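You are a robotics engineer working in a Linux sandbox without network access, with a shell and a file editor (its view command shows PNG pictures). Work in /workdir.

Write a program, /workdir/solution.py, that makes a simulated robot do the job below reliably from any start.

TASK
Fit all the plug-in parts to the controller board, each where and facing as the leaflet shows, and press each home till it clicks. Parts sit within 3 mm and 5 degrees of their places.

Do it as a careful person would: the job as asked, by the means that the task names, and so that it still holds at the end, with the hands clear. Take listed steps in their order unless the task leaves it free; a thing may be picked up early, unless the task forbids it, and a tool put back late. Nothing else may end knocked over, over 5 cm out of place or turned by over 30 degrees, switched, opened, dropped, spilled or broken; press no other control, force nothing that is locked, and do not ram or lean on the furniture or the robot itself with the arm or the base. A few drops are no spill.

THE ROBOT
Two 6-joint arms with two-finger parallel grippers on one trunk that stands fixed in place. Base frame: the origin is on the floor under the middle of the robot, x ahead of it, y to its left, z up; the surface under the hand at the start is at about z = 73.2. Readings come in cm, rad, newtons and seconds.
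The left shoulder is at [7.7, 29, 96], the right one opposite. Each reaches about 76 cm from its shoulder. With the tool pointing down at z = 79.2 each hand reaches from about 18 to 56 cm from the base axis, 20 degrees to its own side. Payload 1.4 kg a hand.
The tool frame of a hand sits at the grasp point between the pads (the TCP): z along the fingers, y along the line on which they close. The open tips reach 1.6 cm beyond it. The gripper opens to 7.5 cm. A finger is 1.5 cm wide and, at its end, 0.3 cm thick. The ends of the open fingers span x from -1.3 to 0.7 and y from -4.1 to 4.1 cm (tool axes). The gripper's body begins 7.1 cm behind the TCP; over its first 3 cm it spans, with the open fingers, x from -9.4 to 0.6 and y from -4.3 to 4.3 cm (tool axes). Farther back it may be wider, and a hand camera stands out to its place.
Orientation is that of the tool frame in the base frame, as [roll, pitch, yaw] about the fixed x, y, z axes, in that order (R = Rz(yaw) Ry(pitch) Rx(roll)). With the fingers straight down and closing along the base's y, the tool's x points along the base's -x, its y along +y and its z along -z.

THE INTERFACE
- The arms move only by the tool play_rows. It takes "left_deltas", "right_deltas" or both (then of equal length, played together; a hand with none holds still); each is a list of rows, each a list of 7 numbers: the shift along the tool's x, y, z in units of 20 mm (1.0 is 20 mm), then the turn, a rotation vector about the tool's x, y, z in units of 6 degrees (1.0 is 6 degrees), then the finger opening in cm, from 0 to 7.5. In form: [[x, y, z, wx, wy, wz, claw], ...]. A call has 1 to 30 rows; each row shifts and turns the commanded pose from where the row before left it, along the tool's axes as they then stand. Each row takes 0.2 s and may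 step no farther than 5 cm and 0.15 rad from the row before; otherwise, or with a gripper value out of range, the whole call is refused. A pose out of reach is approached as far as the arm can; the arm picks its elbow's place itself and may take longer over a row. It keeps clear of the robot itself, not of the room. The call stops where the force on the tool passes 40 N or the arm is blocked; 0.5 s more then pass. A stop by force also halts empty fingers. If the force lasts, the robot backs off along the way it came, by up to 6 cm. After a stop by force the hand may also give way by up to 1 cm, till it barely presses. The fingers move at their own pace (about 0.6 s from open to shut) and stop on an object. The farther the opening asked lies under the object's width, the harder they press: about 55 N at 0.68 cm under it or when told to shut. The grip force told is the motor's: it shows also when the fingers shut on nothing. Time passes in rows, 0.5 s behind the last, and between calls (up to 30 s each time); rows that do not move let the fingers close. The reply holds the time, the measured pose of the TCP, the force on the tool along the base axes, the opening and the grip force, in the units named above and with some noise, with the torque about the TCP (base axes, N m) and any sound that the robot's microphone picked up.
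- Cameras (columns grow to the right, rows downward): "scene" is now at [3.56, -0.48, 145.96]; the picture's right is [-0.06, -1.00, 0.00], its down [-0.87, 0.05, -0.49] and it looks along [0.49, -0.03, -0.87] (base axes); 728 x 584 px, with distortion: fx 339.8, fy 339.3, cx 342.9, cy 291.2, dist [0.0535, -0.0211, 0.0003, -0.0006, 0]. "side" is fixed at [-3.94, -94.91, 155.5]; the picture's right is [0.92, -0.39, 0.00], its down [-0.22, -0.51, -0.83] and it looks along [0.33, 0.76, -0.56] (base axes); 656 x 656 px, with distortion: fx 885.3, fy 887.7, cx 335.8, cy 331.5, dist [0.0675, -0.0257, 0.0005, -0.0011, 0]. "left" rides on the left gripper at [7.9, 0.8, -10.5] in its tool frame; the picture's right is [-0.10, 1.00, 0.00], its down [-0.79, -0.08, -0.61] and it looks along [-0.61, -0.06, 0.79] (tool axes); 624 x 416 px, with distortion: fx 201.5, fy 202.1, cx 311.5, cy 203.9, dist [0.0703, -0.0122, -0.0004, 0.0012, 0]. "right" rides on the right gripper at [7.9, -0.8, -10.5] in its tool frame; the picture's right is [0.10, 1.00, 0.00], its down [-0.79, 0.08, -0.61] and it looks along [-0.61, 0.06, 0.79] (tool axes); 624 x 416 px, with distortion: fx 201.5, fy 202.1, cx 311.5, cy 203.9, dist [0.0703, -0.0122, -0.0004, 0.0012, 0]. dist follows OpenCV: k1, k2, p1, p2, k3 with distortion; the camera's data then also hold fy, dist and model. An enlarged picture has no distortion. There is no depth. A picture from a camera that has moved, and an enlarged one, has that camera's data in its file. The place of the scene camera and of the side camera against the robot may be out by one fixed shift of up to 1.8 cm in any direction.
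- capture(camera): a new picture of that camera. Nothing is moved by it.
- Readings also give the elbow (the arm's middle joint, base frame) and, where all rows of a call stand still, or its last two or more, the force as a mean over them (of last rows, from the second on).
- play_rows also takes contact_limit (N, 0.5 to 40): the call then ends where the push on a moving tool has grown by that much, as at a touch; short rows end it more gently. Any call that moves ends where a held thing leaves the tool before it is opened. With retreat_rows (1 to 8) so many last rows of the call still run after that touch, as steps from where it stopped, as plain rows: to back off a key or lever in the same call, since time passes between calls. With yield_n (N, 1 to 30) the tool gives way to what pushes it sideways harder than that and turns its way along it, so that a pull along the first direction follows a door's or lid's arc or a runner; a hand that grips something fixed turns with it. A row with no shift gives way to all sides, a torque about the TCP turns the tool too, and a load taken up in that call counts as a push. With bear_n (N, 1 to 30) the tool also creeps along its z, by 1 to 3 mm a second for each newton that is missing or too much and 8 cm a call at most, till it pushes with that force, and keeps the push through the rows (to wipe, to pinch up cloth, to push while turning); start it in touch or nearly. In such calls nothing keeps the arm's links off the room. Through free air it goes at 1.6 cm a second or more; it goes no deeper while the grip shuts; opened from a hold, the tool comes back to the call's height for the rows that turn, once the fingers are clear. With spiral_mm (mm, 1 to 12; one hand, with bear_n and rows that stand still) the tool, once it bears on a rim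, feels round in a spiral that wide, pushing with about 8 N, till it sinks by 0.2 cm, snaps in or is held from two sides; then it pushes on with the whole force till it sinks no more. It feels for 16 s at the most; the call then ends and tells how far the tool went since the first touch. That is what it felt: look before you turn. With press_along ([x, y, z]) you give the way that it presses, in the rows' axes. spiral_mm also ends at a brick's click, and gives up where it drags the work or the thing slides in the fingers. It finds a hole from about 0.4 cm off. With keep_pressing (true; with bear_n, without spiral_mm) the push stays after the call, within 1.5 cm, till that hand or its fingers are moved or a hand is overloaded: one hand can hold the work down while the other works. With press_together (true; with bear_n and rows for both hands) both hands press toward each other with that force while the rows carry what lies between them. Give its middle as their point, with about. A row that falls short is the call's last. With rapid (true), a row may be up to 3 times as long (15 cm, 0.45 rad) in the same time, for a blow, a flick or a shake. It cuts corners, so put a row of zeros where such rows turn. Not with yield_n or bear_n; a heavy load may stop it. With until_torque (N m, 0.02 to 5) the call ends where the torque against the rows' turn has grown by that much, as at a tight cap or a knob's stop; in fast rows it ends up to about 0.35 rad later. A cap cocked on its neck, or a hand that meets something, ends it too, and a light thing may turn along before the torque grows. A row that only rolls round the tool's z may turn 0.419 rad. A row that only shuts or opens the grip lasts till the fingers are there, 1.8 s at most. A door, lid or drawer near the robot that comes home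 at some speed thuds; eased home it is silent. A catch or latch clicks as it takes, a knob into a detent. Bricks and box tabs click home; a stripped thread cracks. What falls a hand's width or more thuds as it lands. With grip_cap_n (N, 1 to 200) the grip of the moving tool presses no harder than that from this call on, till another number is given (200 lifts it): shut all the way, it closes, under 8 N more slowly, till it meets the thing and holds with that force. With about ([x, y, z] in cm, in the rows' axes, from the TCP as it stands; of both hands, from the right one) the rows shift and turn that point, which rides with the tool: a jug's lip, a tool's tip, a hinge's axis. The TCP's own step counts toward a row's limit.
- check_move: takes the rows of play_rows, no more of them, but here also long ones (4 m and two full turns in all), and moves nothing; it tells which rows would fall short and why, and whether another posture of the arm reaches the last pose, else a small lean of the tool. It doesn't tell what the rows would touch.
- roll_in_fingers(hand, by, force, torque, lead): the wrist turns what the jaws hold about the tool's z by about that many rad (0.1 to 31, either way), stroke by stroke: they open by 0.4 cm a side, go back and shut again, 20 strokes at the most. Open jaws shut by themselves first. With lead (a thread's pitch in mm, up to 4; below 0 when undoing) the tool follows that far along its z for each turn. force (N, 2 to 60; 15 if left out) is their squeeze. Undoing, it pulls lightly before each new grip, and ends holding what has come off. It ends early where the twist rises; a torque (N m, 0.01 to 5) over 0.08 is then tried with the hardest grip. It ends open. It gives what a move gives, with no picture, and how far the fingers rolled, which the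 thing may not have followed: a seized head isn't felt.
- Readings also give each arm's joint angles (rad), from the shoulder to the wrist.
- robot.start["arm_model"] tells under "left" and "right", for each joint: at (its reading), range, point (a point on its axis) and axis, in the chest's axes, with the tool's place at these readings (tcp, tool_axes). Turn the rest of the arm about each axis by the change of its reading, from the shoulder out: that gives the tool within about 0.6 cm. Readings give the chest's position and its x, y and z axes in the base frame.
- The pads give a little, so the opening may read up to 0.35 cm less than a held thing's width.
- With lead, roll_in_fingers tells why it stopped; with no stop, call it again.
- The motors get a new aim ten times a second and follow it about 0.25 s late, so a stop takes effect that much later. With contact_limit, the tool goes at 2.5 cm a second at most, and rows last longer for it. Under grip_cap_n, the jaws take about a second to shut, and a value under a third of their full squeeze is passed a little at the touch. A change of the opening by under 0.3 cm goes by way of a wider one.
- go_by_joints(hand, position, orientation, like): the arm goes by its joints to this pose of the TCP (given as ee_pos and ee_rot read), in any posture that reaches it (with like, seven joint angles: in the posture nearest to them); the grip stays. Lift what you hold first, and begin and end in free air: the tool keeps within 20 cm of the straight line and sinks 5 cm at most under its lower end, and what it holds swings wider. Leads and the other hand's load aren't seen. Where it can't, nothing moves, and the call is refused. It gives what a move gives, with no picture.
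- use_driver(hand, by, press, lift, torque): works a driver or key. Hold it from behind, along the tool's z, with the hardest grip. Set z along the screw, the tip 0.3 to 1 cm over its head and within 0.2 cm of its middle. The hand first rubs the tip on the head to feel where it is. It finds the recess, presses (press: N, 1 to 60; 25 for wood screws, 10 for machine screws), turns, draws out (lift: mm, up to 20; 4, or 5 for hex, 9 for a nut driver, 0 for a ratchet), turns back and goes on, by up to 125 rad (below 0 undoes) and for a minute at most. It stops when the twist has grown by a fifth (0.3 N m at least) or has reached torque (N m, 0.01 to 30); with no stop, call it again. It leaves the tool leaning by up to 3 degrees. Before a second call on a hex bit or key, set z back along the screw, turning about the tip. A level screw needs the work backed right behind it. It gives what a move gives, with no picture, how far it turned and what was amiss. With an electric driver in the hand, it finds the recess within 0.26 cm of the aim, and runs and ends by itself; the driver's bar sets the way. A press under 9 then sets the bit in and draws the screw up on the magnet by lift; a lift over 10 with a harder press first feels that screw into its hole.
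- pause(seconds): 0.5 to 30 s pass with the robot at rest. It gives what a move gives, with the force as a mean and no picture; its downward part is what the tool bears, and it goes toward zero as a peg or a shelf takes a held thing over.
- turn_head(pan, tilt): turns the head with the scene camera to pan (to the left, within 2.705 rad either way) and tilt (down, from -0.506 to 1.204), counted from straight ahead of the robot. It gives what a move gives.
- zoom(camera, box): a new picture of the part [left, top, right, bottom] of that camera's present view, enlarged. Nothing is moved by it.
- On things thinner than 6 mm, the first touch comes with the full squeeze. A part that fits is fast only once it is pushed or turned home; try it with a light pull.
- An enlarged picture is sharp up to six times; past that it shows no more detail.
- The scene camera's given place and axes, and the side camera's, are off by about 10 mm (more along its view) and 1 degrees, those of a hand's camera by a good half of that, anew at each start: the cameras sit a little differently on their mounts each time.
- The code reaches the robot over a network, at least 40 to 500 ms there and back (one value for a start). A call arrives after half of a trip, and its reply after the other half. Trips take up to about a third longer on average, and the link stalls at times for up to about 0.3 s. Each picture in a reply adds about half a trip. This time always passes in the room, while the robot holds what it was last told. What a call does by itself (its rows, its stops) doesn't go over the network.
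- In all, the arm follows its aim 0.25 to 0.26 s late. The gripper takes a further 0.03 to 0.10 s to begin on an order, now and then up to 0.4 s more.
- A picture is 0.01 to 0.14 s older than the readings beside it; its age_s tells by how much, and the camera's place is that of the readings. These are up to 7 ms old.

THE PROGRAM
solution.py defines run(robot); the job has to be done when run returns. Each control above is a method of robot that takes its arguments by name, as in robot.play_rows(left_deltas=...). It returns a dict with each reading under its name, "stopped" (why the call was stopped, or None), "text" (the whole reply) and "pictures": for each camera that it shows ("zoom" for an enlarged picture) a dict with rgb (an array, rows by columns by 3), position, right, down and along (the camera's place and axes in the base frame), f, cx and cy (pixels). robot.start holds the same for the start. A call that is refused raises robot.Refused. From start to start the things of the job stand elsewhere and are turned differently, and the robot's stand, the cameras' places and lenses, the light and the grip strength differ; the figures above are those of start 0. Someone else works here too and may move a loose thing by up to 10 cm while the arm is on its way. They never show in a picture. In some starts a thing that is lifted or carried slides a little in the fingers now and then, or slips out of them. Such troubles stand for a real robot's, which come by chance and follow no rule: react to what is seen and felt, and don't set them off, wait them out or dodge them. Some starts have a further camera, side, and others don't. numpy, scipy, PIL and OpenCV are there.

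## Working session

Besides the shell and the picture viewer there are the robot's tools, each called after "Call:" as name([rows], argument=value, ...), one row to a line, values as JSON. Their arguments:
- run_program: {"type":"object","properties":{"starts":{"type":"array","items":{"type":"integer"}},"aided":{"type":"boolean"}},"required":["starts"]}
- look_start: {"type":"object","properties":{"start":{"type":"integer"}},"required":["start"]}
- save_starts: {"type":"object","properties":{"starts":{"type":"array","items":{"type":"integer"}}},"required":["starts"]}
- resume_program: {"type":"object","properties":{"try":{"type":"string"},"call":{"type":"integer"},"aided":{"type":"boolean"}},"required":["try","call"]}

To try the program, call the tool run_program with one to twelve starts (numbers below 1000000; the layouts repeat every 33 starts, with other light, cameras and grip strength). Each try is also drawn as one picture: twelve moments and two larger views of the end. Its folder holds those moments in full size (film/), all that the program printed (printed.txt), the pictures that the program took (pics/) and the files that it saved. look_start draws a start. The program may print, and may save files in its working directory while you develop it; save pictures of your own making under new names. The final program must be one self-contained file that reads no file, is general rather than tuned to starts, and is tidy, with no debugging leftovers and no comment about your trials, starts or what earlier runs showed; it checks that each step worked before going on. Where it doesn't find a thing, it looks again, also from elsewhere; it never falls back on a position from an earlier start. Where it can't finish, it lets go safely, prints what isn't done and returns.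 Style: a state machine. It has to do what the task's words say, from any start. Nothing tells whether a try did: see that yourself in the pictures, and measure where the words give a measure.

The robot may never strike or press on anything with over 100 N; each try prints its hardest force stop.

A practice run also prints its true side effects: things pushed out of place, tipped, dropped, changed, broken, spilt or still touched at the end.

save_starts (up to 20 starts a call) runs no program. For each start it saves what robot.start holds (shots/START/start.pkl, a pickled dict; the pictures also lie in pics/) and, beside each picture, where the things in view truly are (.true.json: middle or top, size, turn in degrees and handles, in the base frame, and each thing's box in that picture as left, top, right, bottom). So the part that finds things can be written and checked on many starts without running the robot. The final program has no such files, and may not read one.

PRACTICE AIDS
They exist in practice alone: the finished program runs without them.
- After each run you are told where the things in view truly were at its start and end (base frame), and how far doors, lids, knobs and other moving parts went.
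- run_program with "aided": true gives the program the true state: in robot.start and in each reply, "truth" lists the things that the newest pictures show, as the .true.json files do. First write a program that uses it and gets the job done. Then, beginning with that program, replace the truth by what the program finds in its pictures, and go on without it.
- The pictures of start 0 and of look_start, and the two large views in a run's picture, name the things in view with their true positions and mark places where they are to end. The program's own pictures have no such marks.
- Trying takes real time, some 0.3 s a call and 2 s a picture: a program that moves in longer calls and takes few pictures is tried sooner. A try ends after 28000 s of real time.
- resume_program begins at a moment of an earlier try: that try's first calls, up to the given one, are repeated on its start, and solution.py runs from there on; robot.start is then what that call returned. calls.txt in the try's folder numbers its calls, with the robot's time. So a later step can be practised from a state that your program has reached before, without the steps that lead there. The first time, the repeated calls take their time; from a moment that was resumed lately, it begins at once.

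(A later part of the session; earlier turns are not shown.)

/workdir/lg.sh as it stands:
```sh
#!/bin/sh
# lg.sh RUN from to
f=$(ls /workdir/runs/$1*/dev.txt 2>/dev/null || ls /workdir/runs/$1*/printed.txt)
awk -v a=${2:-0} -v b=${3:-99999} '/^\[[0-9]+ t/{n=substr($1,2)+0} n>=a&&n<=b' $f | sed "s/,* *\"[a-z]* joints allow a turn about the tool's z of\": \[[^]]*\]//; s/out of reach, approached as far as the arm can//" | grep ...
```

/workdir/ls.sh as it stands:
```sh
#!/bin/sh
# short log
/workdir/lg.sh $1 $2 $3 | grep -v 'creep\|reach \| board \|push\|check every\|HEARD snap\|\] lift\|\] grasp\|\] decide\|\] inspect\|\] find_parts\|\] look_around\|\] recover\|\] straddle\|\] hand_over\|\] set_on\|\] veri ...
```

```bash
cd /workdir; ./ls.sh 035_start38 590 900
```

```text
 #599 hold 0.64 w0.42 [-0.1 -0.1 0. ] [-0.02 0.01 -0. ]
 TOUCH 0.11 [-0.19 0.05 -0.15] [-0.1 0.5 0.4] F [-1. 0. 4.] e -0.16 
 #606 hold 0.64 w0.42 [-0. -0. 0.] [ 0. -0. -0.]
 TOUCH 0.02 [-0.31 0.16 0. ] [ 0.3 0.6 -0.2] F [ 1. -0. 4.] e -0.38 
 #617 hold 0.64 w0.42 [ 0.2 0.1 -0.1] [-0. -0.01 0. ]
 TOUCH 0.85 [-0.03 -0.07 0.06] [-0.5 0.2 -0.1] F [0. 0. 6.] e -0.34 
[617 t869] press red fuse
TROUBLE the red fuse doesn't click
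[637 t892] approach red fuse
 plan 17.7 r x-75- tip[0.0, -0.02, 0.87] pass > y+15- tip[0.03, 0.0, 1.57] gap 0.26 3.0 [38. -0. 86.]
 #640 locate 1.68 [ 1.5 -1.8 -0.6] [-0.13 0.3 -0.04]
 plan 18.4 r x-75- tip[0.0, -0.02, 1.1] pass > y+0- tip[0.11, 0.0, 1.43] gap 0.18 3.0 [38. -0. 86.]
 #641 extra {'right hand ': "row 3 (row 3: the arm would meet the robot's body; short by 0.7 cm and 0.0 rad)"}
 #642 extra {'right hand ': "row 1 (row 1: the arm would meet the robot's body; short by 1.0 cm and 0.07 rad)"}
 #643 extra {'right hand ': "row 1 (row 1: the arm would meet the robot's body; short by 3.6 cm and 0.017 rad)"}
 #644 extra {'right hand ': "row 1 (row 1: the arm would meet the robot's body; short by 3.9 cm and 0.017 rad)"}
 #645 extra {'right hand ': "row 1 (row 1: the arm would meet the robot's body; short by 3.9 cm and 0.017 rad)"}
[645 t912] nestle red fuse
 #647 extra {'right hand ': "row 1 (row 1: the arm would meet the robot's body; short by 0.7 cm and 0.035 rad)"}
 #648 extra {'right hand ': "row 1 (row 1: the arm would meet the robot's body; short by 1.4 cm and 0.052 rad)"}
 #649 extra {'right hand ': "row 1 (row 1: the arm would meet the robot's body; short by 1.3 cm and 0.052 rad)"}
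 #650 extra {'right hand ': "row 1 (row 1: the arm would meet the robot's body; short by 1.4 cm and 0.052 rad)"}
 #651 extra {'right hand ': "row 1 (row 1: the arm would meet the robot's body; short by 1.0 cm and 0.052 rad)"}
 #652 extra {'right hand ': "row 1 (row 1: the arm would meet the robot's body; short by 3.1 cm and 0.052 rad)"}
 #653 extra {'right hand ': "row 1 (row 1: the arm would meet the robot's body; short by 3.0 cm and 0.07 rad)"}
 #654 near 0.91 dz 2.55
 tip [1.41 2.47 2.06] slid [-0. -0. -0.]
 #655 extra {'right hand ': "row 1 (row 1: the arm would meet the robot's body; short by 3.7 cm and 0.052 rad)"}
 #656 extra {'right hand ': "row 1 (row 1: the arm would meet the robot's body; short by 4.0 cm and 0.07 rad)"}
 #657 extra {'right hand ': "row 1 (row 1: the arm would meet the robot's body; short by 5.3 cm and 0.14 rad)"}
 #658 extra {'right hand ': "row 1 (row 1: the arm would meet the robot's body; short by 5.4 cm and 0.14 rad)"}
 #659 extra {'right hand ': "row 1 (row 1: the arm would meet the robot's body; short by 5.5 cm and 0.14 rad)"}
 #666 extra {'right hand ': "row 1 (row 1: the arm would meet the robot's body; short by 2.6 cm and 0.052 rad)"}
 #667 extra {'right hand ': "row 1 (row 1: the arm would meet the robot's body; short by 3.2 cm and 0.07 rad)"}
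 #668 near 0.88 dz 2.68
 tip [1. 2.6 1.71] slid [0.04 0.01 0.06]
 #669 extra {'right hand ': "row 1 (row 1: the arm would meet the robot's body; short by 3.7 cm and 0.052 rad)"}
 #670 extra {'right hand ': "row 1 (row 1: the arm would meet the robot's body; short by 3.9 cm and 0.052 rad)"}
 #671 extra {'right hand ': "row 1 (row 1: the arm would meet the robot's body; short by 4.8 cm and 0.122 rad)"}
 #672 extra {'right hand ': "row 1 (row 1: the arm would meet the robot's body; short by 5.0 cm and 0.122 rad)"}
 #673 extra {'right hand ': "row 1 (row 1: the arm would meet the robot's body; short by 5.7 cm and 0.14 rad)"}
 #675 extra {'right hand ': "row 1 (row 1: the arm would meet the robot's body; short by 0.5 cm and 0.017 rad)"}
 #676 extra {'right hand ': "row 1 (row 1: the arm would meet the robot's body; short by 0.8 cm and 0.035 rad)"}
 #677 extra {'right hand ': "row 1 (row 1: the arm would meet the robot's body; short by 0.9 cm and 0.052 rad)"}
 #678 extra {'right hand ': "row 1 (row 1: the arm would meet the robot's body; short by 1.0 cm and 0.052 rad)"}
 #679 extra {'right hand ': "row 1 (row 1: the arm would meet the robot's body; short by 0.9 cm and 0.052 rad)"}
 #680 extra {'right hand ': "row 1 (row 1: the arm would meet the robot's body; short by 3.1 cm and 0.052 rad)"}
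 #681 extra {'right hand ': "row 1 (row 1: the arm would meet the robot's body; short by 3.2 cm and 0.07 rad)"}
 #682 near 0.90 dz 2.87
 tip [0.92 2.75 2.09] slid [-0. -0. -0.]
 #683 extra {'right hand ': "row 1 (row 1: the arm would meet the robot's body; short by 3.7 cm and 0.052 rad)"}
 #684 extra {'right hand ': "row 1 (row 1: the arm would meet the robot's body; short by 4.1 cm and 0.052 rad)"}
 #685 extra {'right hand ': "row 1 (row 1: the arm would meet the robot's body; short by 5.4 cm and 0.122 rad)"}
 #686 extra {'right hand ': "row 1 (row 1: the arm would meet the robot's body; short by 5.3 cm and 0.14 rad)"}
 #687 extra {'right hand ': "row 1 (row 1: the arm would meet the robot's body; short by 5.6 cm and 0.14 rad)"}
 #688 extra {'right hand ': "row 1 (row 1: the arm would meet the robot's body; short by 0.5 cm and 0.035 rad)"}
 #689 extra {'right hand ': "row 1 (row 1: the arm would meet the robot's body; short by 0.6 cm and 0.035 rad)"}
 #690 extra {'right hand ': "row 1 (row 1: the arm would meet the robot's body; short by 0.6 cm and 0.035 rad)"}
 #691 extra {'right hand ': "row 1 (row 1: the arm would meet the robot's body; short by 0.7 cm and 0.035 rad)"}
 #692 extra {'right hand ': "row 1 (row 1: the arm would meet the robot's body; short by 1.0 cm and 0.052 rad)"}
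 #693 extra {'right hand ': "row 1 (row 1: the arm would meet the robot's body; short by 0.8 cm and 0.052 rad)"}
 #694 extra {'right hand ': "row 1 (row 1: the arm would meet the robot's body; short by 3.2 cm and 0.052 rad)"}
 #695 extra {'right hand ': "row 1 (row 1: the arm would meet the robot's body; short by 3.4 cm and 0.07 rad)"}
 #696 near 0.89 dz 2.97
 tip [0.99 2.86 2.05] slid [0.03 0. 0.04]
 #697 extra {'right hand ': "row 1 (row 1: the arm would meet the robot's body; short by 3.9 cm and 0.052 rad)"}
 #698 extra {'right hand ': "row 1 (row 1: the arm would meet the robot's body; short by 4.2 cm and 0.052 rad)"}
 #699 extra {'right hand ': "row 1 (row 1: the arm would meet the robot's body; short by 5.4 cm and 0.122 rad)"}
 #700 extra {'right hand ': "row 1 (row 1: the arm would meet the robot's body; short by 5.4 cm and 0.122 rad)"}
 #701 extra {'right hand ': "row 1 (row 1: the arm would meet the robot's body; short by 5.5 cm and 0.14 rad)"}
 #702 extra {'right hand ': "row 1 (row 1: the arm would meet the robot's body; short by 0.5 cm and 0.035 rad)"}
 #703 extra {'right hand ': "row 1 (row 1: the arm would meet the robot's body; short by 0.6 cm and 0.035 rad)"}
 #704 extra {'right hand ': "row 1 (row 1: the arm would meet the robot's body; short by 0.5 cm and 0.035 rad)"}
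 #705 extra {'right hand ': "row 1 (row 1: the arm would meet the robot's body; short by 0.6 cm and 0.035 rad)"}
 #706 extra {'right hand ': "row 1 (row 1: the arm would meet the robot's body; short by 0.6 cm and 0.035 rad)"}
 #707 extra {'right hand ': "row 1 (row 1: the arm would meet the robot's body; short by 0.7 cm and 0.035 rad)"}
 #708 extra {'right hand ': "row 1 (row 1: the arm would meet the robot's body; short by 3.3 cm and 0.052 rad)"}
 #709 extra {'right hand ': "row 1 (row 1: the arm would meet the robot's body; short by 3.3 cm and 0.07 rad)"}
 #710 near 0.91 dz 3.08
 tip [1.05 2.97 2.02] slid [0. 0. 0.]
 #711 extra {'right hand ': "row 1 (row 1: the arm would meet the robot's body; short by 0.5 cm and 0.017 rad)"}
TROUBLE the fingers missed the red fuse
[725 t986] approach red fuse
 plan 20.9 r x-75- tip[0.0, -0.02, 1.1] pass > y+0- tip[0.11, 0.0, 1.43] gap 0.18 3.0 [38. -0. 86.]
 #726 extra {'right hand ': "row 28 (row 28: the arm would meet the robot's body; short by 0.6 cm and 0.017 rad)"}
 #728 locate 1.69 [ 0.2 -0. -0.2] [-0.07 0.3 -0.12]
 plan 20.7 r x-75- tip[0.0, -0.02, 1.1] pass > y+0- tip[0.11, 0.0, 1.43] gap 0.18 3.0 [38. -0. 86.]
 #729 extra {'right hand ': "row 1 (row 1: the arm would meet the robot's body; short by 3.0 cm and 0.035 rad)"}
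 #731 extra {'right hand ': "row 1 (row 1: the arm would meet the robot's body; short by 3.8 cm and 0.017 rad)"}
 #733 extra {'right hand ': "row 1 (row 1: the arm would meet the robot's body; short by 4.5 cm and 0.052 rad)"}
 #735 extra {'right hand ': "row 1 (row 1: the arm would meet the robot's body; short by 4.5 cm and 0.07 rad)"}
 #737 extra {'right hand ': "row 1 (row 1: the arm would meet the robot's body; short by 5.0 cm and 0.07 rad)"}
[738 t1009] nestle red fuse
 #743 extra {'right hand ': "row 1 (row 1: the arm would meet the robot's body; short by 3.2 cm and 0.052 rad)"}
 #745 extra {'right hand ': "row 1 (row 1: the arm would meet the robot's body; short by 3.1 cm and 0.07 rad)"}
 #747 near 0.89 dz 3.81
 tip [1.31 3.79 2.04] slid [0.06 0.01 0.08]
 #748 extra {'right hand ': "row 1 (row 1: the arm would meet the robot's body; short by 3.0 cm and 0.052 rad)"}
 #750 extra {'right hand ': "row 1 (row 1: the arm would meet the robot's body; short by 4.0 cm and 0.07 rad)"}
 #752 extra {'right hand ': "row 1 (row 1: the arm would meet the robot's body; short by 5.5 cm and 0.122 rad)"}
 #754 extra {'right hand ': "row 1 (row 1: the arm would meet the robot's body; short by 5.3 cm and 0.122 rad)"}
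 #756 extra {'right hand ': "row 1 (row 1: the arm would meet the robot's body; short by 5.9 cm and 0.14 rad)"}
 #760 extra {'right hand ': "row 1 (row 1: the arm would meet the robot's body; short by 2.7 cm and 0.035 rad)"}
 #762 extra {'right hand ': "row 1 (row 1: the arm would meet the robot's body; short by 3.1 cm and 0.07 rad)"}
 #764 near 0.90 dz 3.66
 tip [1.18 3.64 1.96] slid [0.03 0. 0.04]
 #765 extra {'right hand ': "row 1 (row 1: the arm would meet the robot's body; short by 3.1 cm and 0.052 rad)"}
 #767 extra {'right hand ': "row 1 (row 1: the arm would meet the robot's body; short by 4.1 cm and 0.07 rad)"}
 #769 extra {'right hand ': "row 1 (row 1: the arm would meet the robot's body; short by 5.5 cm and 0.122 rad)"}
 #771 extra {'right hand ': "row 1 (row 1: the arm would meet the robot's body; short by 5.4 cm and 0.122 rad)"}
 #773 extra {'right hand ': "row 1 (row 1: the arm would meet the robot's body; short by 5.6 cm and 0.122 rad)"}
 #781 extra {'right hand ': "row 1 (row 1: the arm would meet the robot's body; short by 2.7 cm and 0.052 rad)"}
 #783 extra {'right hand ': "row 1 (row 1: the arm would meet the robot's body; short by 3.3 cm and 0.07 rad)"}
 #785 near 0.87 dz 3.50
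 tip [1.15 3.47 2.08] slid [0.03 0. 0.04]
 #786 extra {'right hand ': "row 1 (row 1: the arm would meet the robot's body; short by 3.2 cm and 0.052 rad)"}
 #788 extra {'right hand ': "row 1 (row 1: the arm would meet the robot's body; short by 4.3 cm and 0.07 rad)"}
 #790 extra {'right hand ': "row 1 (row 1: the arm would meet the robot's body; short by 5.1 cm and 0.122 rad)"}
 #792 extra {'right hand ': "row 1 (row 1: the arm would meet the robot's body; short by 5.7 cm and 0.14 rad)"}
 #794 extra {'right hand ': "row 1 (row 1: the arm would meet the robot's body; short by 5.8 cm and 0.14 rad)"}
 #797 extra {'right hand ': "row 1 (row 1: the arm would meet the robot's body; short by 0.3 cm and 0.017 rad)"}
 #799 extra {'right hand ': "row 1 (row 1: the arm would meet the robot's body; short by 0.4 cm and 0.017 rad)"}
 #803 extra {'right hand ': "row 1 (row 1: the arm would meet the robot's body; short by 2.9 cm and 0.052 rad)"}
 #805 extra {'right hand ': "row 1 (row 1: the arm would meet the robot's body; short by 3.4 cm and 0.07 rad)"}
 #807 near 0.89 dz 3.45
 tip [1.6 3.44 2.19] slid [0.03 0. 0.04]
 #808 extra {'right hand ': "row 1 (row 1: the arm would meet the robot's body; short by 3.6 cm and 0.087 rad)"}
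 #810 extra {'right hand ': "row 1 (row 1: the arm would meet the robot's body; short by 4.6 cm and 0.105 rad)"}
 #812 extra {'right hand ': "row 1 (row 1: the arm would meet the robot's body; short by 5.7 cm and 0.157 rad)"}
 #814 extra {'right hand ': "row 1 (row 1: the arm would meet the robot's body; short by 5.8 cm and 0.157 rad)"}
 #816 extra {'right hand ': "row 1 (row 1: the arm would meet the robot's body; short by 5.9 cm and 0.157 rad)"}
 #824 extra {'right hand ': "row 1 (row 1: the arm would meet the robot's body; short by 2.7 cm and 0.035 rad)"}
 #826 extra {'right hand ': "row 1 (row 1: the arm would meet the robot's body; short by 3.3 cm and 0.07 rad)"}
 #828 near 0.88 dz 3.42
 tip [1.22 3.4 2. ] slid [0.02 0. 0.03]
 #829 extra {'right hand ': "row 1 (row 1: the arm would meet the robot's body; short by 0.5 cm and 0.017 rad)"}
TROUBLE the fingers missed the red fuse
[843 t1101] approach red fuse
 plan 22.7 l x-75+ tip[0.0, -0.02, 1.12] put [22. 15. 73.]
 #845 locate 1.33 [-0.3 4.2 1.2] [ 0.21 0.01 -0.55]
 plan NONE
[847 t1116] nestle red fuse
 #852 near 0.52 dz 0.16
 tip [-0.2 0.59 1.17] slid [-0.01 0.01 0.14]
 #862 near 0.54 dz 0.15
 tip [0.12 0.56 0.43] slid [-0. 0. 0.02]
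[865 t1136] put_down red fuse
[870 t1145] approach red fuse
 plan 16.9 l x-90+ tip[0.0, -0.16, 0.27] pass > y+0- tip[0.11, 0.0, 1.43] gap 0.19 1.2 [38. 1. 86.]
 #872 locate 1.55 [-2.6 -3.6 -2.4] [ 0.03 0.14 -1.88]
 plan 8.3 l ?+15+ tip[-0.1, 0.09, 1.07] drop [22. 4. 73.]
 #874 locate 0.50 None
TROUBLE the red fuse isn't where it was
[886 t1163] search red fuse
```

```bash
cd /workdir; cat src/geom.py; ls runs/035_start38; ./ls.sh 035_start38 0 590 | grep -v 'hold \| off \|TOUCH\|home\|cal \|near\|tip \[' | head -150
```

```text
import functools
import itertools
import math

import cv2
import numpy as np
from scipy.spatial import ConvexHull
from scipy.spatial.transform import Rotation

# ---------------------------------------------------------------- poses (4 x 4, cm)

def unit(v):
    v = np.asarray(v, float)
    return v / max(np.linalg.norm(v), 1e-12)


def dot(a, b):
    return np.einsum("...i,...i->...", a, b)


def rot(v):
    return cv2.Rodrigues(np.asarray(v, float))[0]


def rotvec(R):
    return Rotation.from_matrix(R[:3, :3]).as_rotvec()


def rx(a):
    c, s = math.cos(a), math.sin(a)
    return np.array([[1, 0, 0], [0, c, -s], [0, s, c]], float)


def ry(a):
    c, s = math.cos(a), math.sin(a)
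    return np.array([[c, 0, s], [0, 1, 0], [-s, 0, c]], float)


def rz(a):
    c, s = math.cos(a), math.sin(a)
    return np.array([[c, -s, 0], [s, c, 0], [0, 0, 1]], float)


def pose(R=None, p=(0, 0, 0)):
    T = np.eye(4)
    if R is not None:
        T[:3, :3] = R
    T[:3, 3] = p
    return T


def inv(T):
    return pose(T[:3, :3].T, -T[:3, :3].T @ T[:3, 3])


def apply(T, P):
    return np.asarray(P, float) @ T[:3, :3].T + T[:3, 3]


def shifted(T, d):
    return pose(T[:3, :3], T[:3, 3] + np.asarray(d, float))


def turned(T, v, about):
    """T turned by the rotation vector v about a point, both in T's parent frame."""
    R = rot(v)
    return pose(R @ T[:3, :3], R @ (T[:3, 3] - about) + about)


def angle_between(A, B):
    return math.acos(min(1.0, max(-1.0, (np.sum(A[:3, :3] * B[:3, :3]) - 1) / 2)))


def blend(A, B, s):
    R = A[:3, :3] @ rot(s * rotvec(A[:3, :3].T @ B[:3, :3]))
    return pose(R, (1 - s) * A[:3, 3] + s * B[:3, 3])


def wrap(a):
    return (a + math.pi) % (2 * math.pi) - math.pi


def skew(v):
    return np.array([[0, -v[2], v[1]], [v[2], 0, -v[0]], [-v[1], v[0], 0]], float)


# ---------------------------------------------------------------- arm kinematics

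SIDE = {"left": 1, "right": -1}
JOINT_LOW = np.array([-2.583, -1.536, 0.035, -1.536, -1.536, -2.059])
JOINT_HIGH = np.array([3.019, 2.059, 3.054, 1.536, 1.536, 2.059])
UPPER_ARM = 26.4
FOREARM = math.hypot(6.0, 24.5)
FOREARM_BEND = math.atan2(-6.0, 24.5)
LEAST_BEND = 0.2
WRIST_LINK = 7.4
WRIST_TO_TCP = np.array([4.4, 0.0, 16.64])
SHOULDER_Z = 96.0
# The robot keeps these balls on the tool (x, y, z, radius) clear of its pedestal and of the arm's own column.
PEDESTAL_EDGE, COLUMN_RADIUS = np.array([19.0, 88.0]), 9.5
GUARDED = np.array([(0, 0, 0, -2), (-4.4, 0, -6, 2.2), (-4.4, 0, -11, 1.7), (-4.4, 0, -16.6, 0.1), (8.2, 0, -11.5, -1.1),
                    (-4.4, 4, -5, 0), (-4.4, -4, -5, 0)])


def joints_of(reply, hand):
    q = np.array(reply[hand + "_joint angles"], float)[[0, 1, 3, 4, 5, 6]]
    q[4] -= math.pi / 2
    return q


def arm_chain(hand, q):
    """The tool's pose, and a point on and the axis of each of the six joints."""
    s = -SIDE[hand]
    base = np.array([6.0, -30.0 * s, SHOULDER_Z])
    H = rz(s * q[0])
    out, across = H[:, 0], H[:, 1]
    up = np.array([0.0, 0.0, 1.0])

    def link(length, a):
        return length * (math.sin(a) * out + math.cos(a) * up)

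    shoulder = base + 2.0 * out
    elbow = shoulder + link(UPPER_ARM, q[1])
    knuckle = elbow + link(FOREARM, q[1] + q[2] + FOREARM_BEND)
    pitch = q[1] + q[2] + q[3]
    wrist = knuckle + link(WRIST_LINK, pitch)
    R4 = H @ ry(pitch)
    R = R4 @ rx(s * q[4]) @ rz(s * q[5])
    points = np.array([base, shoulder, elbow, knuckle, wrist, wrist])
    axes = np.array([s * up, across, across, across, s * R4[:, 0], s * R[:, 2]])
    return pose(R, wrist + R @ WRIST_TO_TCP), points, axes


def forward(hand, q):
    return arm_chain(hand, q)[0]


def inverse(hand, T, least_bend=0.0):
    """Joint angles (elbow up) for one or many tool poses. Limits aren't checked; out of reach the elbow is stretched."""
    s = -SIDE[hand]
    R = T[..., :3, :3]
    x, y, z = np.moveaxis(T[..., :3, 3] - R @ WRIST_TO_TCP - (6.0, -30.0 * s, SHOULDER_Z), -1, 0)
    heading = np.arctan2(y, x)
    cos, sin = np.cos(heading)[..., None], np.sin(heading)[..., None]
    out, across = cos * R[..., 0, :] + sin * R[..., 1, :], cos * R[..., 1, :] - sin * R[..., 0, :]
    pitch = np.arctan2(out[..., 2], R[..., 2, 2]) % (2 * math.pi)
    r, z = np.hypot(x, y) - 2.0 - WRIST_LINK * np.sin(pitch), z - WRIST_LINK * np.cos(pitch)
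    bend = np.arccos(np.clip((r * r + z * z - UPPER_ARM ** 2 - FOREARM ** 2) / (2 * UPPER_ARM * FOREARM), -1, math.cos(least_bend)))
    q1 = np.arctan2(r, z) - np.arctan2(FOREARM * np.sin(bend), UPPER_ARM + FOREARM * np.cos(bend))
    q2 = bend - FOREARM_BEND
    return np.stack([s * heading, q1, q2, wrap(pitch - q1 - q2), s * np.arcsin(np.clip(-across[..., 2], -1, 1)),
                     s * np.arctan2(across[..., 0], across[..., 1])], -1)


def joint_margin(q):
    """How far (rad) the joints are from their limits and the elbow from being stretched."""
    return np.minimum(np.minimum(q - JOINT_LOW, JOINT_HIGH - q).min(-1), 0.5 * (q[..., 2] + FOREARM_BEND - LEAST_BEND))


def body_room(hand, T):
    """The room between the robot's body and a hand at one or many tool poses."""
    P = GUARDED[:, :3] @ np.swapaxes(T[..., :3, :3], -1, -2) + T[..., None, :3, 3]
    beyond = P[..., ::2] - PEDESTAL_EDGE
    pedestal = np.linalg.norm(np.maximum(beyond, 0), axis=-1) + np.minimum(beyond.max(-1), 0)
    column = np.linalg.norm(P[..., :2] - (6.0, 30.0 * SIDE[hand]), axis=-1) - COLUMN_RADIUS
    return (np.minimum(pedestal, column) - GUARDED[:, 3]).min(-1)


def read_pose(reply, hand):
    return pose(Rotation.from_euler("xyz", reply[hand + "_ee_rot"]).as_matrix(), reply[hand + "_ee_pos"])


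def tool_frame(z, y):
    z = unit(z)
    y = unit(y - np.dot(y, z) * z)
    return np.column_stack([np.cross(y, z), y, z])
calls.txt
dev.txt
film
film.png
log.pkl
pics
printed.txt
solution.py
[0 t0] begin 
[11 t5] calibrate 
 fingers (np.float32(0.43238354), array([-0.85, -0.68, 0.48]))
 fingers (np.float32(0.62282264), array([ 0.03, -0.4 , -0.22]))
 blue driver [ 48.3 -12.1 74.5] tilt 0 yaw 42 score 1.13
 blue driver [33.6 1.1 75.4] tilt 1 yaw -92 score 1.15
 blue driver [24.8 -7. 74.5] tilt 1 yaw 36 score 1.07
 purple driver [ 33.8 -12.1 74.5] tilt 1 yaw -39 score 1.20
 processor [44.1 11.2 74.2] tilt 0 yaw 11 score 1.52
 relay [49. 1.5 75. ] tilt 0 yaw -114 score 1.51
 card [44.5 26.5 75.3] tilt 1 yaw -93 score 1.29
 green plug [21.7 3.7 74.3] tilt 0 yaw -161 score 1.56
 orange plug [ 19.8 -31.8 74.3] tilt 0 yaw 151 score 1.50
 grey plug [ 24.1 -17.3 74.3] tilt 1 yaw -20 score 1.47
 red fuse [ 49.9 -32.3 73.5] tilt 88 yaw 143 score 1.76
 green fuse [ 17.9 -19.9 73.5] tilt 88 yaw -30 score 1.43
 bridge [ 42.4 -27.6 75.5] tilt 3 yaw 88 score 1.57
[31 t59] approach blue driver
 plan 8.5 l x-15- tip[0.15, -0.18, 1.46] put [25. 12. 73.]
 #33 locate 0.91 [ 0.9 0.8 -0.2] [ 0.05 -0.05 -0.15]
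 plan 9.0 l x-15- tip[0.15, -0.18, 1.74] put [25. 12. 73.]
[39 t94] loosen blue driver
 stroke [-3.12 -2.98 0.97] yaw 103 w 0.99 tq -0.29
 stroke [-3.36 -2.89 0.93] yaw 73 w 1.02 tq 0.39
 stroke [-3.79 -3.04 0.93] yaw 102 w 1.01 tq -0.34
 stroke [-4.03 -3.02 0.93] yaw 74 w 1.02 tq 0.4
 stroke [-4.42 -3.1 0.94] yaw 103 w 1.01 tq -0.37
 stroke [-4.67 -3.06 0.93] yaw 74 w 1.02 tq 0.41
 stroke [-5.07 -3.12 0.92] yaw 102 w 1.01 tq -0.38
 stroke [-5.32 -3.08 0.93] yaw 74 w 1.02 tq 0.41
 stroke [-5.72 -3.11 0.94] yaw 102 w 1.01 tq -0.36
 stroke [-5.97 -3.08 0.91] yaw 74 w 1.01 tq 0.43
 stroke [-6.36 -3.14 0.93] yaw 102 w 1.01 tq -0.38
 stroke [-6.62 -3.02 0.91] yaw 74 w 1.01 tq 0.45
 stroke [-6.98 -3.11 0.92] yaw 102 w 1.01 tq -0.37
 stroke [-7.23 -3.05 0.92] yaw 74 w 1.01 tq 0.44
 stroke [-7.64 -3.12 0.91] yaw 102 w 1.01 tq -0.34
 stroke [-7.86 -3.1 0.92] yaw 74 w 1.01 tq 0.45
 stroke [-8.22 -3.21 0.93] yaw 102 w 1.01 tq -0.33
 stroke [-8.39 -3.14 0.91] yaw 74 w 1.01 tq 0.45
 stroke [-8.8 -3.5 0.87] yaw 102 w 1.01 tq -0.28
 stroke [-8.9 -3.46 0.92] yaw 74 w 1.01 tq 0.41
 stroke [-9.35 -3.94 0.87] yaw 102 w 1.01 tq -0.28
 stroke [-9.49 -3.76 0.88] yaw 73 w 1.01 tq 0.24
 stroke [-12.16 -8.38 2.83] yaw 103 w 0.97 tq -0.03
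 next 6.5 l x-15- tip[0.14, -0.21, 1.79] put [25. 12. 73.]
[64 t134] put_down blue driver
[69 t144] approach purple driver
 plan 9.7 r x-15- tip[0.15, -0.68, 1.74] put [22. -2. 73.]
 #72 locate 1.06 [-0.7 1.2 0.8] [-0.4 0.26 0.22]
 plan 9.4 r x-15- tip[0.15, -0.68, 1.37] put [ 20. -12. 73.]
[79 t168] loosen purple driver
 stroke [14.49 -6.33 2.14] yaw 158 w 1.39 tq -0.06
 next 7.2 r x-15- tip[0.01, -0.92, 1.23] put [22. -2. 73.]
[82 t171] put_down purple driver
[87 t180] approach blue driver
 plan 1.0 r x+0- tip[0.15, -0.11, 1.23] fit
 #89 locate 1.10 [ 0.6 0.7 -0.3] [ 0.07 0.06 -0.23]
 plan 1.0 r x+0- tip[0.15, -0.11, 1.23] fit
 next 0.6 r x+0- tip[0.17, -0.18, 1.42] fit
[95 t194] align blue driver
[120 t223] press blue driver
Fitted the blue driver (X).
[127 t232] approach blue driver
 plan 3.1 r x+15- tip[0.15, -0.28, 1.37] fit
 #129 locate 1.28 [ 0.9 0.6 -0.7] [-0.05 0.32 -0.02]
 plan 3.0 r x+15- tip[0.15, -0.28, 1.37] fit
 next 0.6 r x+15- tip[0.15, -0.33, 1.2] fit
[135 t246] align blue driver
[147 t261] press blue driver
Fitted the blue driver (Y).
[154 t269] approach blue driver
 plan 3.1 r y+15- tip[0.39, 0.0, 1.37] fit
 #156 locate 1.50 [ 0.9 0.2 -0.1] [0.04 0.25 0.07]
 plan 3.1 r y+15- tip[0.39, 0.0, 1.37] fit
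 #157 extra {'right hand ': "row 1 (row 1: the arm would meet the robot's body; short by 0.7 cm and 0.017 rad)"}
 #159 extra {'right hand ': "row 1 (row 1: the arm would meet the robot's body; short by 1.3 cm and 0.017 rad)"}
 #161 extra {'right hand ': "row 1 (row 1: the arm would meet the robot's body; short by 1.0 cm and 0.017 rad)"}
 #163 extra {'right hand ': "row 1 (row 1: the arm would meet the robot's body; short by 1.4 cm and 0.017 rad)"}
 #165 extra {'right hand ': "row 1 (row 1: the arm would meet the robot's body; short by 1.2 cm and 0.017 rad)"}
 #167 extra {'right hand ': "row 1 (row 1: the arm would meet the robot's body; short by 2.1 cm and 0.017 rad)"}
 #169 extra {'right hand ': "row 1 (row 1: the arm would meet the robot's body; short by 2.5 cm and 0.035 rad)"}
 #171 extra {'right hand ': "row 1 (row 1: the arm would meet the robot's body; short by 2.6 cm and 0.035 rad)"}
 #173 extra {'right hand ': "row 1 (row 1: the arm would meet the robot's body; short by 2.6 cm and 0.035 rad)"}
 #175 extra {'right hand ': "row 1 (row 1: the arm would meet the robot's body; short by 2.9 cm and 0.052 rad)"}
TROUBLE the fingers don't get round the blue driver
[188 t302] approach blue driver
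 plan 3.4 r x+0- tip[0.15, -0.11, 1.6] fit
 #190 locate 1.28 [ 0.7 -0.3 0.5] [0.25 0.17 0.06]
 plan 3.4 r x+0- tip[0.15, 0.14, 1.23] fit
 next 0.5 r x+0- tip[0.15, 0.16, 1.16] fit
[197 t323] align blue driver
[208 t338] press blue driver
Fitted the blue driver (Z).
[216 t347] approach purple driver
 plan 2.7 r x-15- tip[0.15, -0.43, 1.74] fit
 #218 locate 1.06 [ 0.1 -0.1 0.6] [ 0.03 0.02 -0.22]
 plan 2.7 r x-15- tip[0.15, -0.43, 1.74] fit
 next 1.1 r x-15- tip[0.14, -0.3, 1.55] fit
[224 t361] align purple driver
[235 t376] press purple driver
Fitted the purple driver (E).
[243 t385] approach processor
 plan 1.0 l y+0+ tip[-0.3, 0.0, 1.11] fit
 #246 locate 1.48 [-1.3 -0.7 -0.2] [ 0.35 -0.14 -0.27]
 plan 1.0 l y+0+ tip[-0.3, 0.0, 1.11] fit
 next 0.5 l y+0+ tip[-0.42, 0.05, 1.37] fit
[251 t403] align processor
[290 t448] press processor
Fitted the processor (CPU).
[299 t458] approach relay
 plan 0.8 l x+15- tip[0.0, -0.03, 2.19] fit
 #301 locate 1.34 [-0.4 -0.4 -1.9] [ 0.34 -0.27 -0.23]
 plan 0.8 l x+15- tip[0.0, -0.03, 2.19] fit
 next 0.5 l x+15- tip[0.0, -0.01, 2.24] fit
[308 t473] align relay
[318 t486] press relay
Fitted the relay (HEAT).
[326 t496] approach card
 plan 3.3 l x+0- tip[0.0, -0.01, 1.85] fit
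 #328 locate 1.12 [-0.9 -2.1 0.7] [ 0.53 -0.08 -0.5 ]
 plan 3.2 l x+0- tip[0.0, -0.01, 1.85] fit
 next 2.1 l x+0- tip[-0.02, 0.02, 1.79] fit
[335 t509] align card
[342 t518] press card
Fitted the card (CARD).
[349 t527] approach green plug
 plan 3.4 r y+0- tip[0.11, 0.0, 1.33] fit
 #352 locate 1.58 [-0.1 -0.8 -0.2] [ 0.14 0.12 -0.03]
 plan 3.6 r y+0- tip[0.11, 0.0, 1.55] fit
 next 0.7 r y+0- tip[0.0, 0.03, 2.01] fit
[361 t549] align green plug
[422 t616] press green plug
Fitted the green plug (POWER).
[430 t626] approach orange plug
 plan 4.0 r y-15- tip[0.46, 0.0, 1.19] fit
 #432 locate 1.33 [-4.4 3.1 -1.3] [-0.62 -0.02 0.25]
 plan 3.2 r y-15- tip[0.46, 0.0, 1.19] fit
 next 1.1 r y-15- tip[0.79, -0.0, 1.49] fit
[445 t648] align orange plug
[464 t674] press orange plug
Fitted the orange plug (BED).
[472 t684] approach grey plug
 plan 1.7 r x+0- tip[0.0, 0.15, 1.05] fit
 #474 locate 1.55 [-0.3 -1.1 1.4] [0.03 0.14 0.04]
 plan 2.0 r x+0- tip[0.0, 0.15, 1.05] fit
 next 0.4 r x+0- tip[0.01, 0.07, 1.15] fit
[486 t704] align grey plug
[523 t745] press grey plug
Fitted the grey plug (FAN).
```

```bash
cd /workdir; for d in runs/035_start*; do tail -1 $d/dev.txt | cut -c1-700; done; ./ls.sh 035_start38 523 600 | cut -c1-140
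```

```text
real 2666 cpu 258 sim 2086 calls 1199 mem 466 fitted 12 ['97:fingers missed green fuse', '237:purple driver is still stuck']
real 2097 cpu 107 sim 1629 calls 881 mem 462 fitted 13 ['115:fingers missed blue driver', '162:fingers missed blue driver', "536:grey plug isn't where it was"]
real 2547 cpu 448 sim 1616 calls 1055 mem 491 fitted 11 ['117:fingers missed blue driver', '129:no way to pick up red fuse', '138:no way to pick up red fuse', '147:no way to pick up red fuse', '156:no way to pick up red fuse', '165:no way to pick up red fuse', '174:no way to pick up red fuse', "415:orange plug isn't where it was", '547:no way to pick up red fuse', '556:no way to pick up red fuse', '565:no way to pick up red fuse', '574:no way to pick up red fuse', '583:no way to pick up red fuse', '592:no way to pick up red fuse', '622:no way on with red fuse', '669:fingers missed red fuse', "782:red fuse isn't in fingers as it should be", '796:no way to pick up red fuse', '805:no way to pic
real 2563 cpu 366 sim 1835 calls 1244 mem 493 fitted 11 ["176:fingers don't get round blue driver", "621:red fuse doesn't click", '712:fingers missed red fuse', '831:fingers missed red fuse', "874:red fuse isn't where it was", '931:no way to pick up red fuse', '985:no way to pick up red fuse', '994:no way to pick up red fuse', '1003:no way to pick up red fuse', "1032:green fuse isn't where it was", '1099:fingers missed green fuse', '1111:no way to pick up green fuse', '1120:no way to pick up green fuse', '1129:no way to pick up green fuse', '1138:no way to pick up green fuse', '1147:no way to pick up green fuse', '1156:no way to pick up green fuse', '1165:no way to pick up green fuse', '1174
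real 1922 cpu 208 sim 1360 calls 855 mem 478 fitted 12 ['39:purple driver is still stuck', '97:purple driver is still stuck', '270:processor has slipped', '628:no way to pick up red fuse', '640:no way to pick up red fuse', '649:no way to pick up red fuse', '658:no way to pick up red fuse', '667:no way to pick up red fuse', '676:no way to pick up red fuse', '685:no way to pick up red fuse', '694:no way to pick up red fuse', '703:no way to pick up red fuse', '712:no way to pick up red fuse', '721:no way to pick up red fuse', '730:no way to pick up red fuse', '739:no way to pick up red fuse', '748:no way to pick up red fuse']
real 2977 cpu 157 sim 2252 calls 1499 mem 453 fitted 13 ["251:blue driver doesn't find its socket", "343:hand doesn't get over socket", "642:relay doesn't click"]
real 3091 cpu 515 sim 2319 calls 1159 mem 496 fitted 12 ["206:fingers don't get round purple driver", "459:relay doesn't click", '730:fingers missed red fuse', '1021:fingers missed green fuse', "1099:hand doesn't get over socket"]
real 2421 cpu 486 sim 1644 calls 880 mem 489 fitted 12 ["106:blue driver isn't where it was", '738:fingers missed green fuse']
[523 t745] press grey plug
 #531 home 0.91 [ 0.3 -0.1 0. ] [-0.03 -0. 0. ]
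Fitted the grey plug (FAN).
[531 t755] approach red fuse
 plan 6.8 r x+90+ tip[0.0, 0.16, 0.72] pass > y+15- tip[0.03, 0.0, 1.57] gap 0.36 3.8 [38. -0. 86.]
 #533 locate 1.73 [-2. 1. 0.3] [ 0.17 -0.19 -0.51]
 plan 6.8 r x+90+ tip[0.0, 0.16, 0.72] pass > y+15- tip[0.03, 0.0, 1.57] gap 0.36 3.8 [38. -0. 86.]
[536 t768] nestle red fuse
 #541 near 0.92 dz -0.30
 tip [0.01 0.11 0.7 ] slid [-0.04 -0.08 0.16]
 #545 hold 0.91 w1.72 [-0.2 -0.3 -0. ] [-0.07 0.02 -0.06]
 next 5.3 r x+90+ tip[-0.01, 0.23, 0.72] pass > y-15+ tip[-0.03, 0.0, 1.57] gap 0.37 3.8 [37. -1. 86.]
[545 t777] meet red fuse
 #547 hold 0.91 w1.72 [-0.5 -0.3 -0.3] [ 0.02 -0. -0.04]
[549 t788] take red fuse
 #550 passed 0.63 [-0.1 -0.4 -0.1] [-0.14 0.06 0.05]
 #552 passed 0.72 [ 0.6 0.4 -0.3] [ 0.05 -0.08 0.03]
 #560 hold 0.74 w0.42 [0.5 0.7 0. ] [-0.25 -0.05 0.33]
 next 1.2 l y-15+ tip[-0.34, 0.04, 1.79] fit
[560 t803] align red fuse
 #562 hold 0.74 w0.42 [ 0.3 -0.3 0. ] [0.03 0.01 0.01]
 off [-0.31 0.34 1.79] [-0.2 -0.2 -0.5] F [-3. 4. 1.] e -0.06 
 #569 hold 0.64 w0.42 [ 0.6 -0. 10.4] [ 0.01 -0.14 -0.07]
 TOUCH 0.02 [-0.28 -0.04 -0.01] [ 2.1 0.6 -9.7] F [ 1. -2. 4.] e -0.22 
 #576 hold 0.64 w0.42 [ 0.1 0. -0.1] [ 0.01 -0.02 0.01]
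 TOUCH 0.56 [ 0.1 -0.08 0.01] [-0.9 -0.1 0.1] F [-2. 1. 7.] e -0.18 
[576 t824] press red fuse
 #582 hold 0.64 w0.42 [0. 0.1 0. ] [-0. 0.01 -0. ]
 #587 hold 0.64 w0.42 [-0.1 0. 0. ] [ 0.01 -0. -0. ]
 TOUCH 0.36 [-0.11 0.11 -0.16] [-0.1 0.5 0.4] F [ 1. -1. 4.] e -0.16 
[587 t836] press red fuse
 #593 hold 0.64 w0.42 [ 0.2 -0.1 -0.1] [-0.01 -0.01 -0. ]
 #599 hold 0.64 w0.42 [-0.1 -0.1 0. ] [-0.02 0.01 -0. ]
 TOUCH 0.11 [-0.19 0.05 -0.15] [-0.1 0.5 0.4] F [-1. 0. 4.] e -0.16 
 #606 hold 0.64 w0.42 [-0. -0. 0.] [ 0. -0. -0.]
 TOUCH 0.02 [-0.31 0.16 0. ] [ 0.3 0.6 -0.2] F [ 1. -0. 4.] e -0.38 
 #617 hold 0.64 w0.42 [ 0.2 0.1 -0.1] [-0. -0.01 0. ]
 TOUCH 0.85 [-0.03 -0.07 0.06] [-0.5 0.2 -0.1] F [0. 0. 6.] e -0.34 
```

```bash
cd /workdir; ./lg.sh 035_start38 575 637 | cut -c1-140 | tail -50; grep -c "robot's body" runs/03*/dev.txt
```

```text
[576 t824 r1113] press red fuse
   push -14.0 [-0.  0. 12.] z 79.49 
   push -19.0 [-2.  1. 16.] z 79.50 
   push -24.0 [-0. -1. 21.] z 79.32 
   push -1.0 [-0.  0.  1.] z 79.26 
   #582 hold 0.64 w0.42 [0.  0.1 0. ] [-0.    0.01 -0.  ]
   #582 board 0.51 [0.1 0.2 0. ] [-0.09  0.02  0.04]
[582 t830 r1124] set_on red fuse
   reach 1 calls [-0.12  0.11 -0.05]
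   creep True 1
   #587 hold 0.64 w0.42 [-0.1  0.   0. ] [ 0.01 -0.   -0.  ]
   #587 board 0.49 [-0.1 -0.2  0. ] [ 0.05  0.01 -0.04]
      TOUCH 0.36 [-0.11  0.11 -0.16] [-0.1  0.5  0.4] F [ 1. -1.  4.] e -0.16 
[587 t836 r1131] press red fuse
   push -14.0 [ 2. -2. 12.] z 79.31 
   push -19.0 [ 0.  0. 15.] z 79.29 
   push -24.0 [-0. -1. 20.] z 79.31 
   push -1.0 [0. 0. 3.] z 79.27 
   #593 hold 0.64 w0.42 [ 0.2 -0.1 -0.1] [-0.01 -0.01 -0.  ]
   #593 board 0.52 [ 0.1  0.1 -0. ] [-0.05  0.    0.04]
[593 t843 r1142] set_on red fuse
   reach 1 calls [-0.01  0.03  0.16]
   creep True 2
   #599 hold 0.64 w0.42 [-0.1 -0.1  0. ] [-0.02  0.01 -0.  ]
   #599 board 0.50 [-0.1 -0.1  0. ] [ 0.01  0.02 -0.03]
      TOUCH 0.11 [-0.19  0.05 -0.15] [-0.1  0.5  0.4] F [-1.  0.  4.] e -0.16 
   reach 1 calls [-0.12  0.   -0.04]
   creep True 2
   #606 hold 0.64 w0.42 [-0. -0.  0.] [ 0. -0. -0.]
   #606 board 0.50 [-0.1  0.  -0.1] [ 0.03 -0.01  0.01]
      TOUCH 0.02 [-0.31  0.16  0.  ] [ 0.3  0.6 -0.2] F [ 1. -0.  4.] e -0.38 
   reach 1 calls [-0.01  0.07 -0.  ]
   creep False 6
   #617 hold 0.64 w0.42 [ 0.2  0.1 -0.1] [-0.   -0.01  0.  ]
   #617 board 0.48 [-0.   0.  -0.1] [ 0.01 -0.03 -0.01]
      TOUCH 0.85 [-0.03 -0.07  0.06] [-0.5  0.2 -0.1] F [0. 0. 6.] e -0.34 
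[617 t869 r1181] press red fuse
   push -14.0 [-0. -1. 12.] z 79.43 
   push -19.0 [ 1. -2. 16.] z 79.42 
   push -24.0 [ 1. -2. 21.] z 79.33 
   push -1.0 [ 2. -2.  2.] z 79.25 
TROUBLE the red fuse doesn't click
[621 t874 r1189] recover red fuse
[627 t888 r1203] look_around red fuse
[637 t892 r1220] find_parts red fuse
[637 t892 r1221] approach red fuse
   plan 17.7 r x-75- tip[0.0, -0.02, 0.87] pass > y+15- tip[0.03, 0.0, 1.57] gap 0.26 3.0 [38. -0. 86.]
   #640 locate 1.68 [ 1.5 -1.8 -0.6] [-0.13  0.3  -0.04]
   plan 18.4 r x-75- tip[0.0, -0.02, 1.1] pass > y+0- tip[0.11, 0.0, 1.43] gap 0.18 3.0 [38. -0. 86.]
runs/035_start33/dev.txt:52
runs/035_start34/dev.txt:0
runs/035_start35/dev.txt:1
runs/035_start38/dev.txt:108
runs/035_start41/dev.txt:0
runs/035_start42/dev.txt:0
runs/035_start44/dev.txt:0
runs/035_start47/dev.txt:0
```

```bash
cd /workdir; cat > tmp/st1.py <<'E'
import glob,re,sys,collections
rows=collections.defaultdict(list)
for f in sorted(sum((glob.glob('/workdir/runs/%s*/dev.txt'%r) for r in sys.argv[1:]),[])):
    L=open(f).read().split('\n');touch=None;n=0
    for i,l in enumerate(L):
        if 'TOUCH' in l: touch=re.sub(r'\s+',' ',l.split('TOUCH')[1].split('F')[0]);n+=1
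        if '] align' in l: n=0
        m=re.match(r'\[(\d+) t\d+ r\d+\] press (.*)',l)
        if m:
            P=[];j=i+1
            while not L[j].startswith('['):
                q=re.match(r'\s+push (\S+) \[(.*)\] z (\S+) ?(\w*)',L[j])
                if q: P.append((float(q[1]),float(q[3]),q[4]))
                j+=1
            ok=any('snap' in p[2] for p in P)
            rows[m[2].strip()].append('%s#%s n%d %s | %s %s'%(f.split('/')[3][-2:],m[1],n,touch,' '.join('%d:%.2f'%(-p[0],p[1]-P[0][1]) for p in P[1:]),'OK' if ok else 'FAIL'))
for k,v in rows.items():
    if 'fuse' in k or any('FAIL' in x for x in v):
        print(k,len(v))
        for x in v:
            if 'fuse' in k or 'FAIL' in x: print('  ',x)
    print(k,'clicks at',[([14]+[int(a.split(':')[0]) for a in x.split('|')[1].split()[:-2]])[-1] for x in v if 'OK' in x],'touches',[int(x.split()[1][1:]) for x in v if 'OK' in x])
E
python tmp/st1.py 035
```

```text
blue driver 24
   42#393 n2  0.70 [ 0.03 0.04 -0.13] [ 0.7 0.5 -0. ]  | 19:0.02 24:-0.10 1:-0.05 FAIL
blue driver clicks at [19, 19, 19, 19, 19, 19, 24, 24, 19, 19, 19, 24, 19, 19, 19, 14, 19, 19, 19, 19, 24, 24, 24] touches [1, 1, 1, 1, 1, 1, 2, 1, 1, 2, 1, 1, 1, 1, 1, 7, 2, 3, 1, 3, 1, 1, 1]
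processor 9
   42#474 n3  1.00 [-0.01 -0.03 -0.12] [-0.3 -0.2 -0.1]  | 19:0.02 24:-0.21 1:-0.25 FAIL
processor clicks at [24, 24, 24, 29, 24, 24, 24, 24] touches [2, 1, 1, 4, 4, 9, 3, 1]
relay 14
   42#595 n1  0.70 [ 0.05 -0.08 0.02] [-0.3 -0.4 -0.1]  | 19:0.03 24:0.05 1:-0.06 FAIL
   42#620 n3  0.36 [-0.11 -0.09 -0.05] [-0. -0.2 0.4]  | 19:-0.05 24:-0.10 1:-0.29 FAIL
   42#638 n4  0.37 [-0.11 -0.1 -0.06] [ 0.5 0.1 -0.1]  | 19:0.01 24:-0.04 1:-0.19 FAIL
   44#393 n6  0.87 [-0.02 0.05 0. ] [-0.2 0.3 0.1]  | 19:-0.07 24:-0.22 1:0.03 FAIL
   44#439 n10  0.83 [-0.04 -0.05 0.01] [-0.2 0.2 0.1]  | 19:-0.03 24:-0.08 1:0.12 FAIL
   44#455 n11  0.59 [-0.08 0.05 -0.01] [0.1 0.4 0.4]  | 19:-0.07 24:-0.13 1:0.09 FAIL
relay clicks at [24, 24, 19, 24, 24, 24, 38, 24] touches [3, 2, 1, 1, 1, 1, 1, 1]
card 11
   35#345 n1  0.65 [-0.01 -0.07 -0.17] [ 0.4 0.3 -0. ]  | 19:-0.01 24:-0.02 1:-0.01 FAIL
   35#358 n2  0.39 [ 0.05 -0.16 -0.01] [-0.2 -0.1 -0.4]  | 19:0.04 24:-0.02 1:0.04 FAIL
   41#404 n1  0.37 [-0.1 -0.1 -0.16] [-1. -0.4 0.1]  | 19:-0.01 24:-0.02 29:-0.06 34:-0.22 38:-0.71 1:-0.04 FAIL
card clicks at [19, 19, 19, 19, 14, 19, 19, 19] touches [3, 1, 3, 1, 2, 2, 1, 1]
green plug clicks at [24, 24, 24, 24, 24, 19, 24, 19] touches [1, 7, 2, 5, 2, 3, 1, 1]
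orange plug 9
   42#1180 n1  0.35 [ 0.03 -0.17 0.01] [ 0.7 -0.6 0.2]  | 19:0.02 24:0.01 1:-0.04 FAIL
orange plug clicks at [24, 24, 24, 24, 24, 24, 19, 24] touches [1, 1, 2, 2, 2, 3, 1, 1]
grey plug clicks at [24, 24, 24, 24, 24, 24, 24, 19] touches [1, 2, 3, 3, 1, 1, 1, 1]
red fuse 7
   33#1065 n4  0.87 [-0.06 -0.02 -0.05] [ 0.7 -0.2 0.1]  | 19:-0.41 1:-0.43 OK
   34#780 n1  0.53 [ 0.11 -0.02 0.03] [-0.8 0. 0.1]  | 19:-0.34 1:-0.53 OK
   38#576 n2  0.56 [ 0.1 -0.08 0.01] [-0.9 -0.1 0.1]  | 19:0.01 24:-0.17 1:-0.23 FAIL
   38#587 n3  0.36 [-0.11 0.11 -0.16] [-0.1 0.5 0.4]  | 19:-0.02 24:0.00 1:-0.04 FAIL
   38#617 n6  0.85 [-0.03 -0.07 0.06] [-0.5 0.2 -0.1]  | 19:-0.01 24:-0.10 1:-0.18 FAIL
   42#1347 n1  0.82 [-0.03 0.02 0.01] [-0.4 -0. 0.3]  | 19:-0.34 1:-0.43 OK
   47#711 n2  0.79 [-0.01 -0.04 0. ] [-0.3 -0.4 0.1]  | 19:-0.32 24:-0.55 1:-0.55 OK
red fuse clicks at [19, 19, 19, 24] touches [4, 1, 1, 2]
green fuse 6
   33#1151 n2  0.46 [ 0.07 -0.01 -0.16] [0.8 0.8 0.3]  | 19:-0.41 1:-0.43 OK
   34#832 n1  0.66 [-0.08 0. 0.01] [-0. -0.2 0.1]  | 19:-0.34 1:-0.47 OK
   41#807 n1  0.70 [ 0.04 -0.03 -0.08] [ 0. -0.3 0. ]  | 19:-0.51 1:-0.54 OK
   42#1415 n1  0.86 [-0.02 0. -0.1 ] [ 0.3 -0.4 -0.2]  | 19:-0.55 1:-0.60 OK
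   44#1067 n1  0.77 [0.07 0.03 0.01] [0.3 0.3 0.1]  | 19:-0.39 1:-0.39 OK
   47#828 n2  0.49 [ 0.09 -0.01 -0.08] [ 0.6 0.2 -0.4]  | 19:-0.44 1:-0.46 OK
green fuse clicks at [19, 19, 19, 19, 19, 19] touches [2, 1, 1, 1, 1, 2]
bridge clicks at [19, 24, 19, 24, 19, 29, 24, 24] touches [2, 2, 1, 1, 2, 2, 1, 1]
purple driver 8
   44#251 n1  0.56 [ 0.08 0.06 -0.14] [-0. -0.1 -0.1]  | 19:-0.03 24:-0.07 1:0.11 FAIL
purple driver clicks at [19, 19, 24, 24, 19, 19, 24] touches [1, 1, 1, 2, 1, 3, 1]
```

```bash
cd /workdir; python view.py 035_start38 m.jpg 420 4 560 562 569 617 r560 r562 r569 r617
```

```text
(no output)
```

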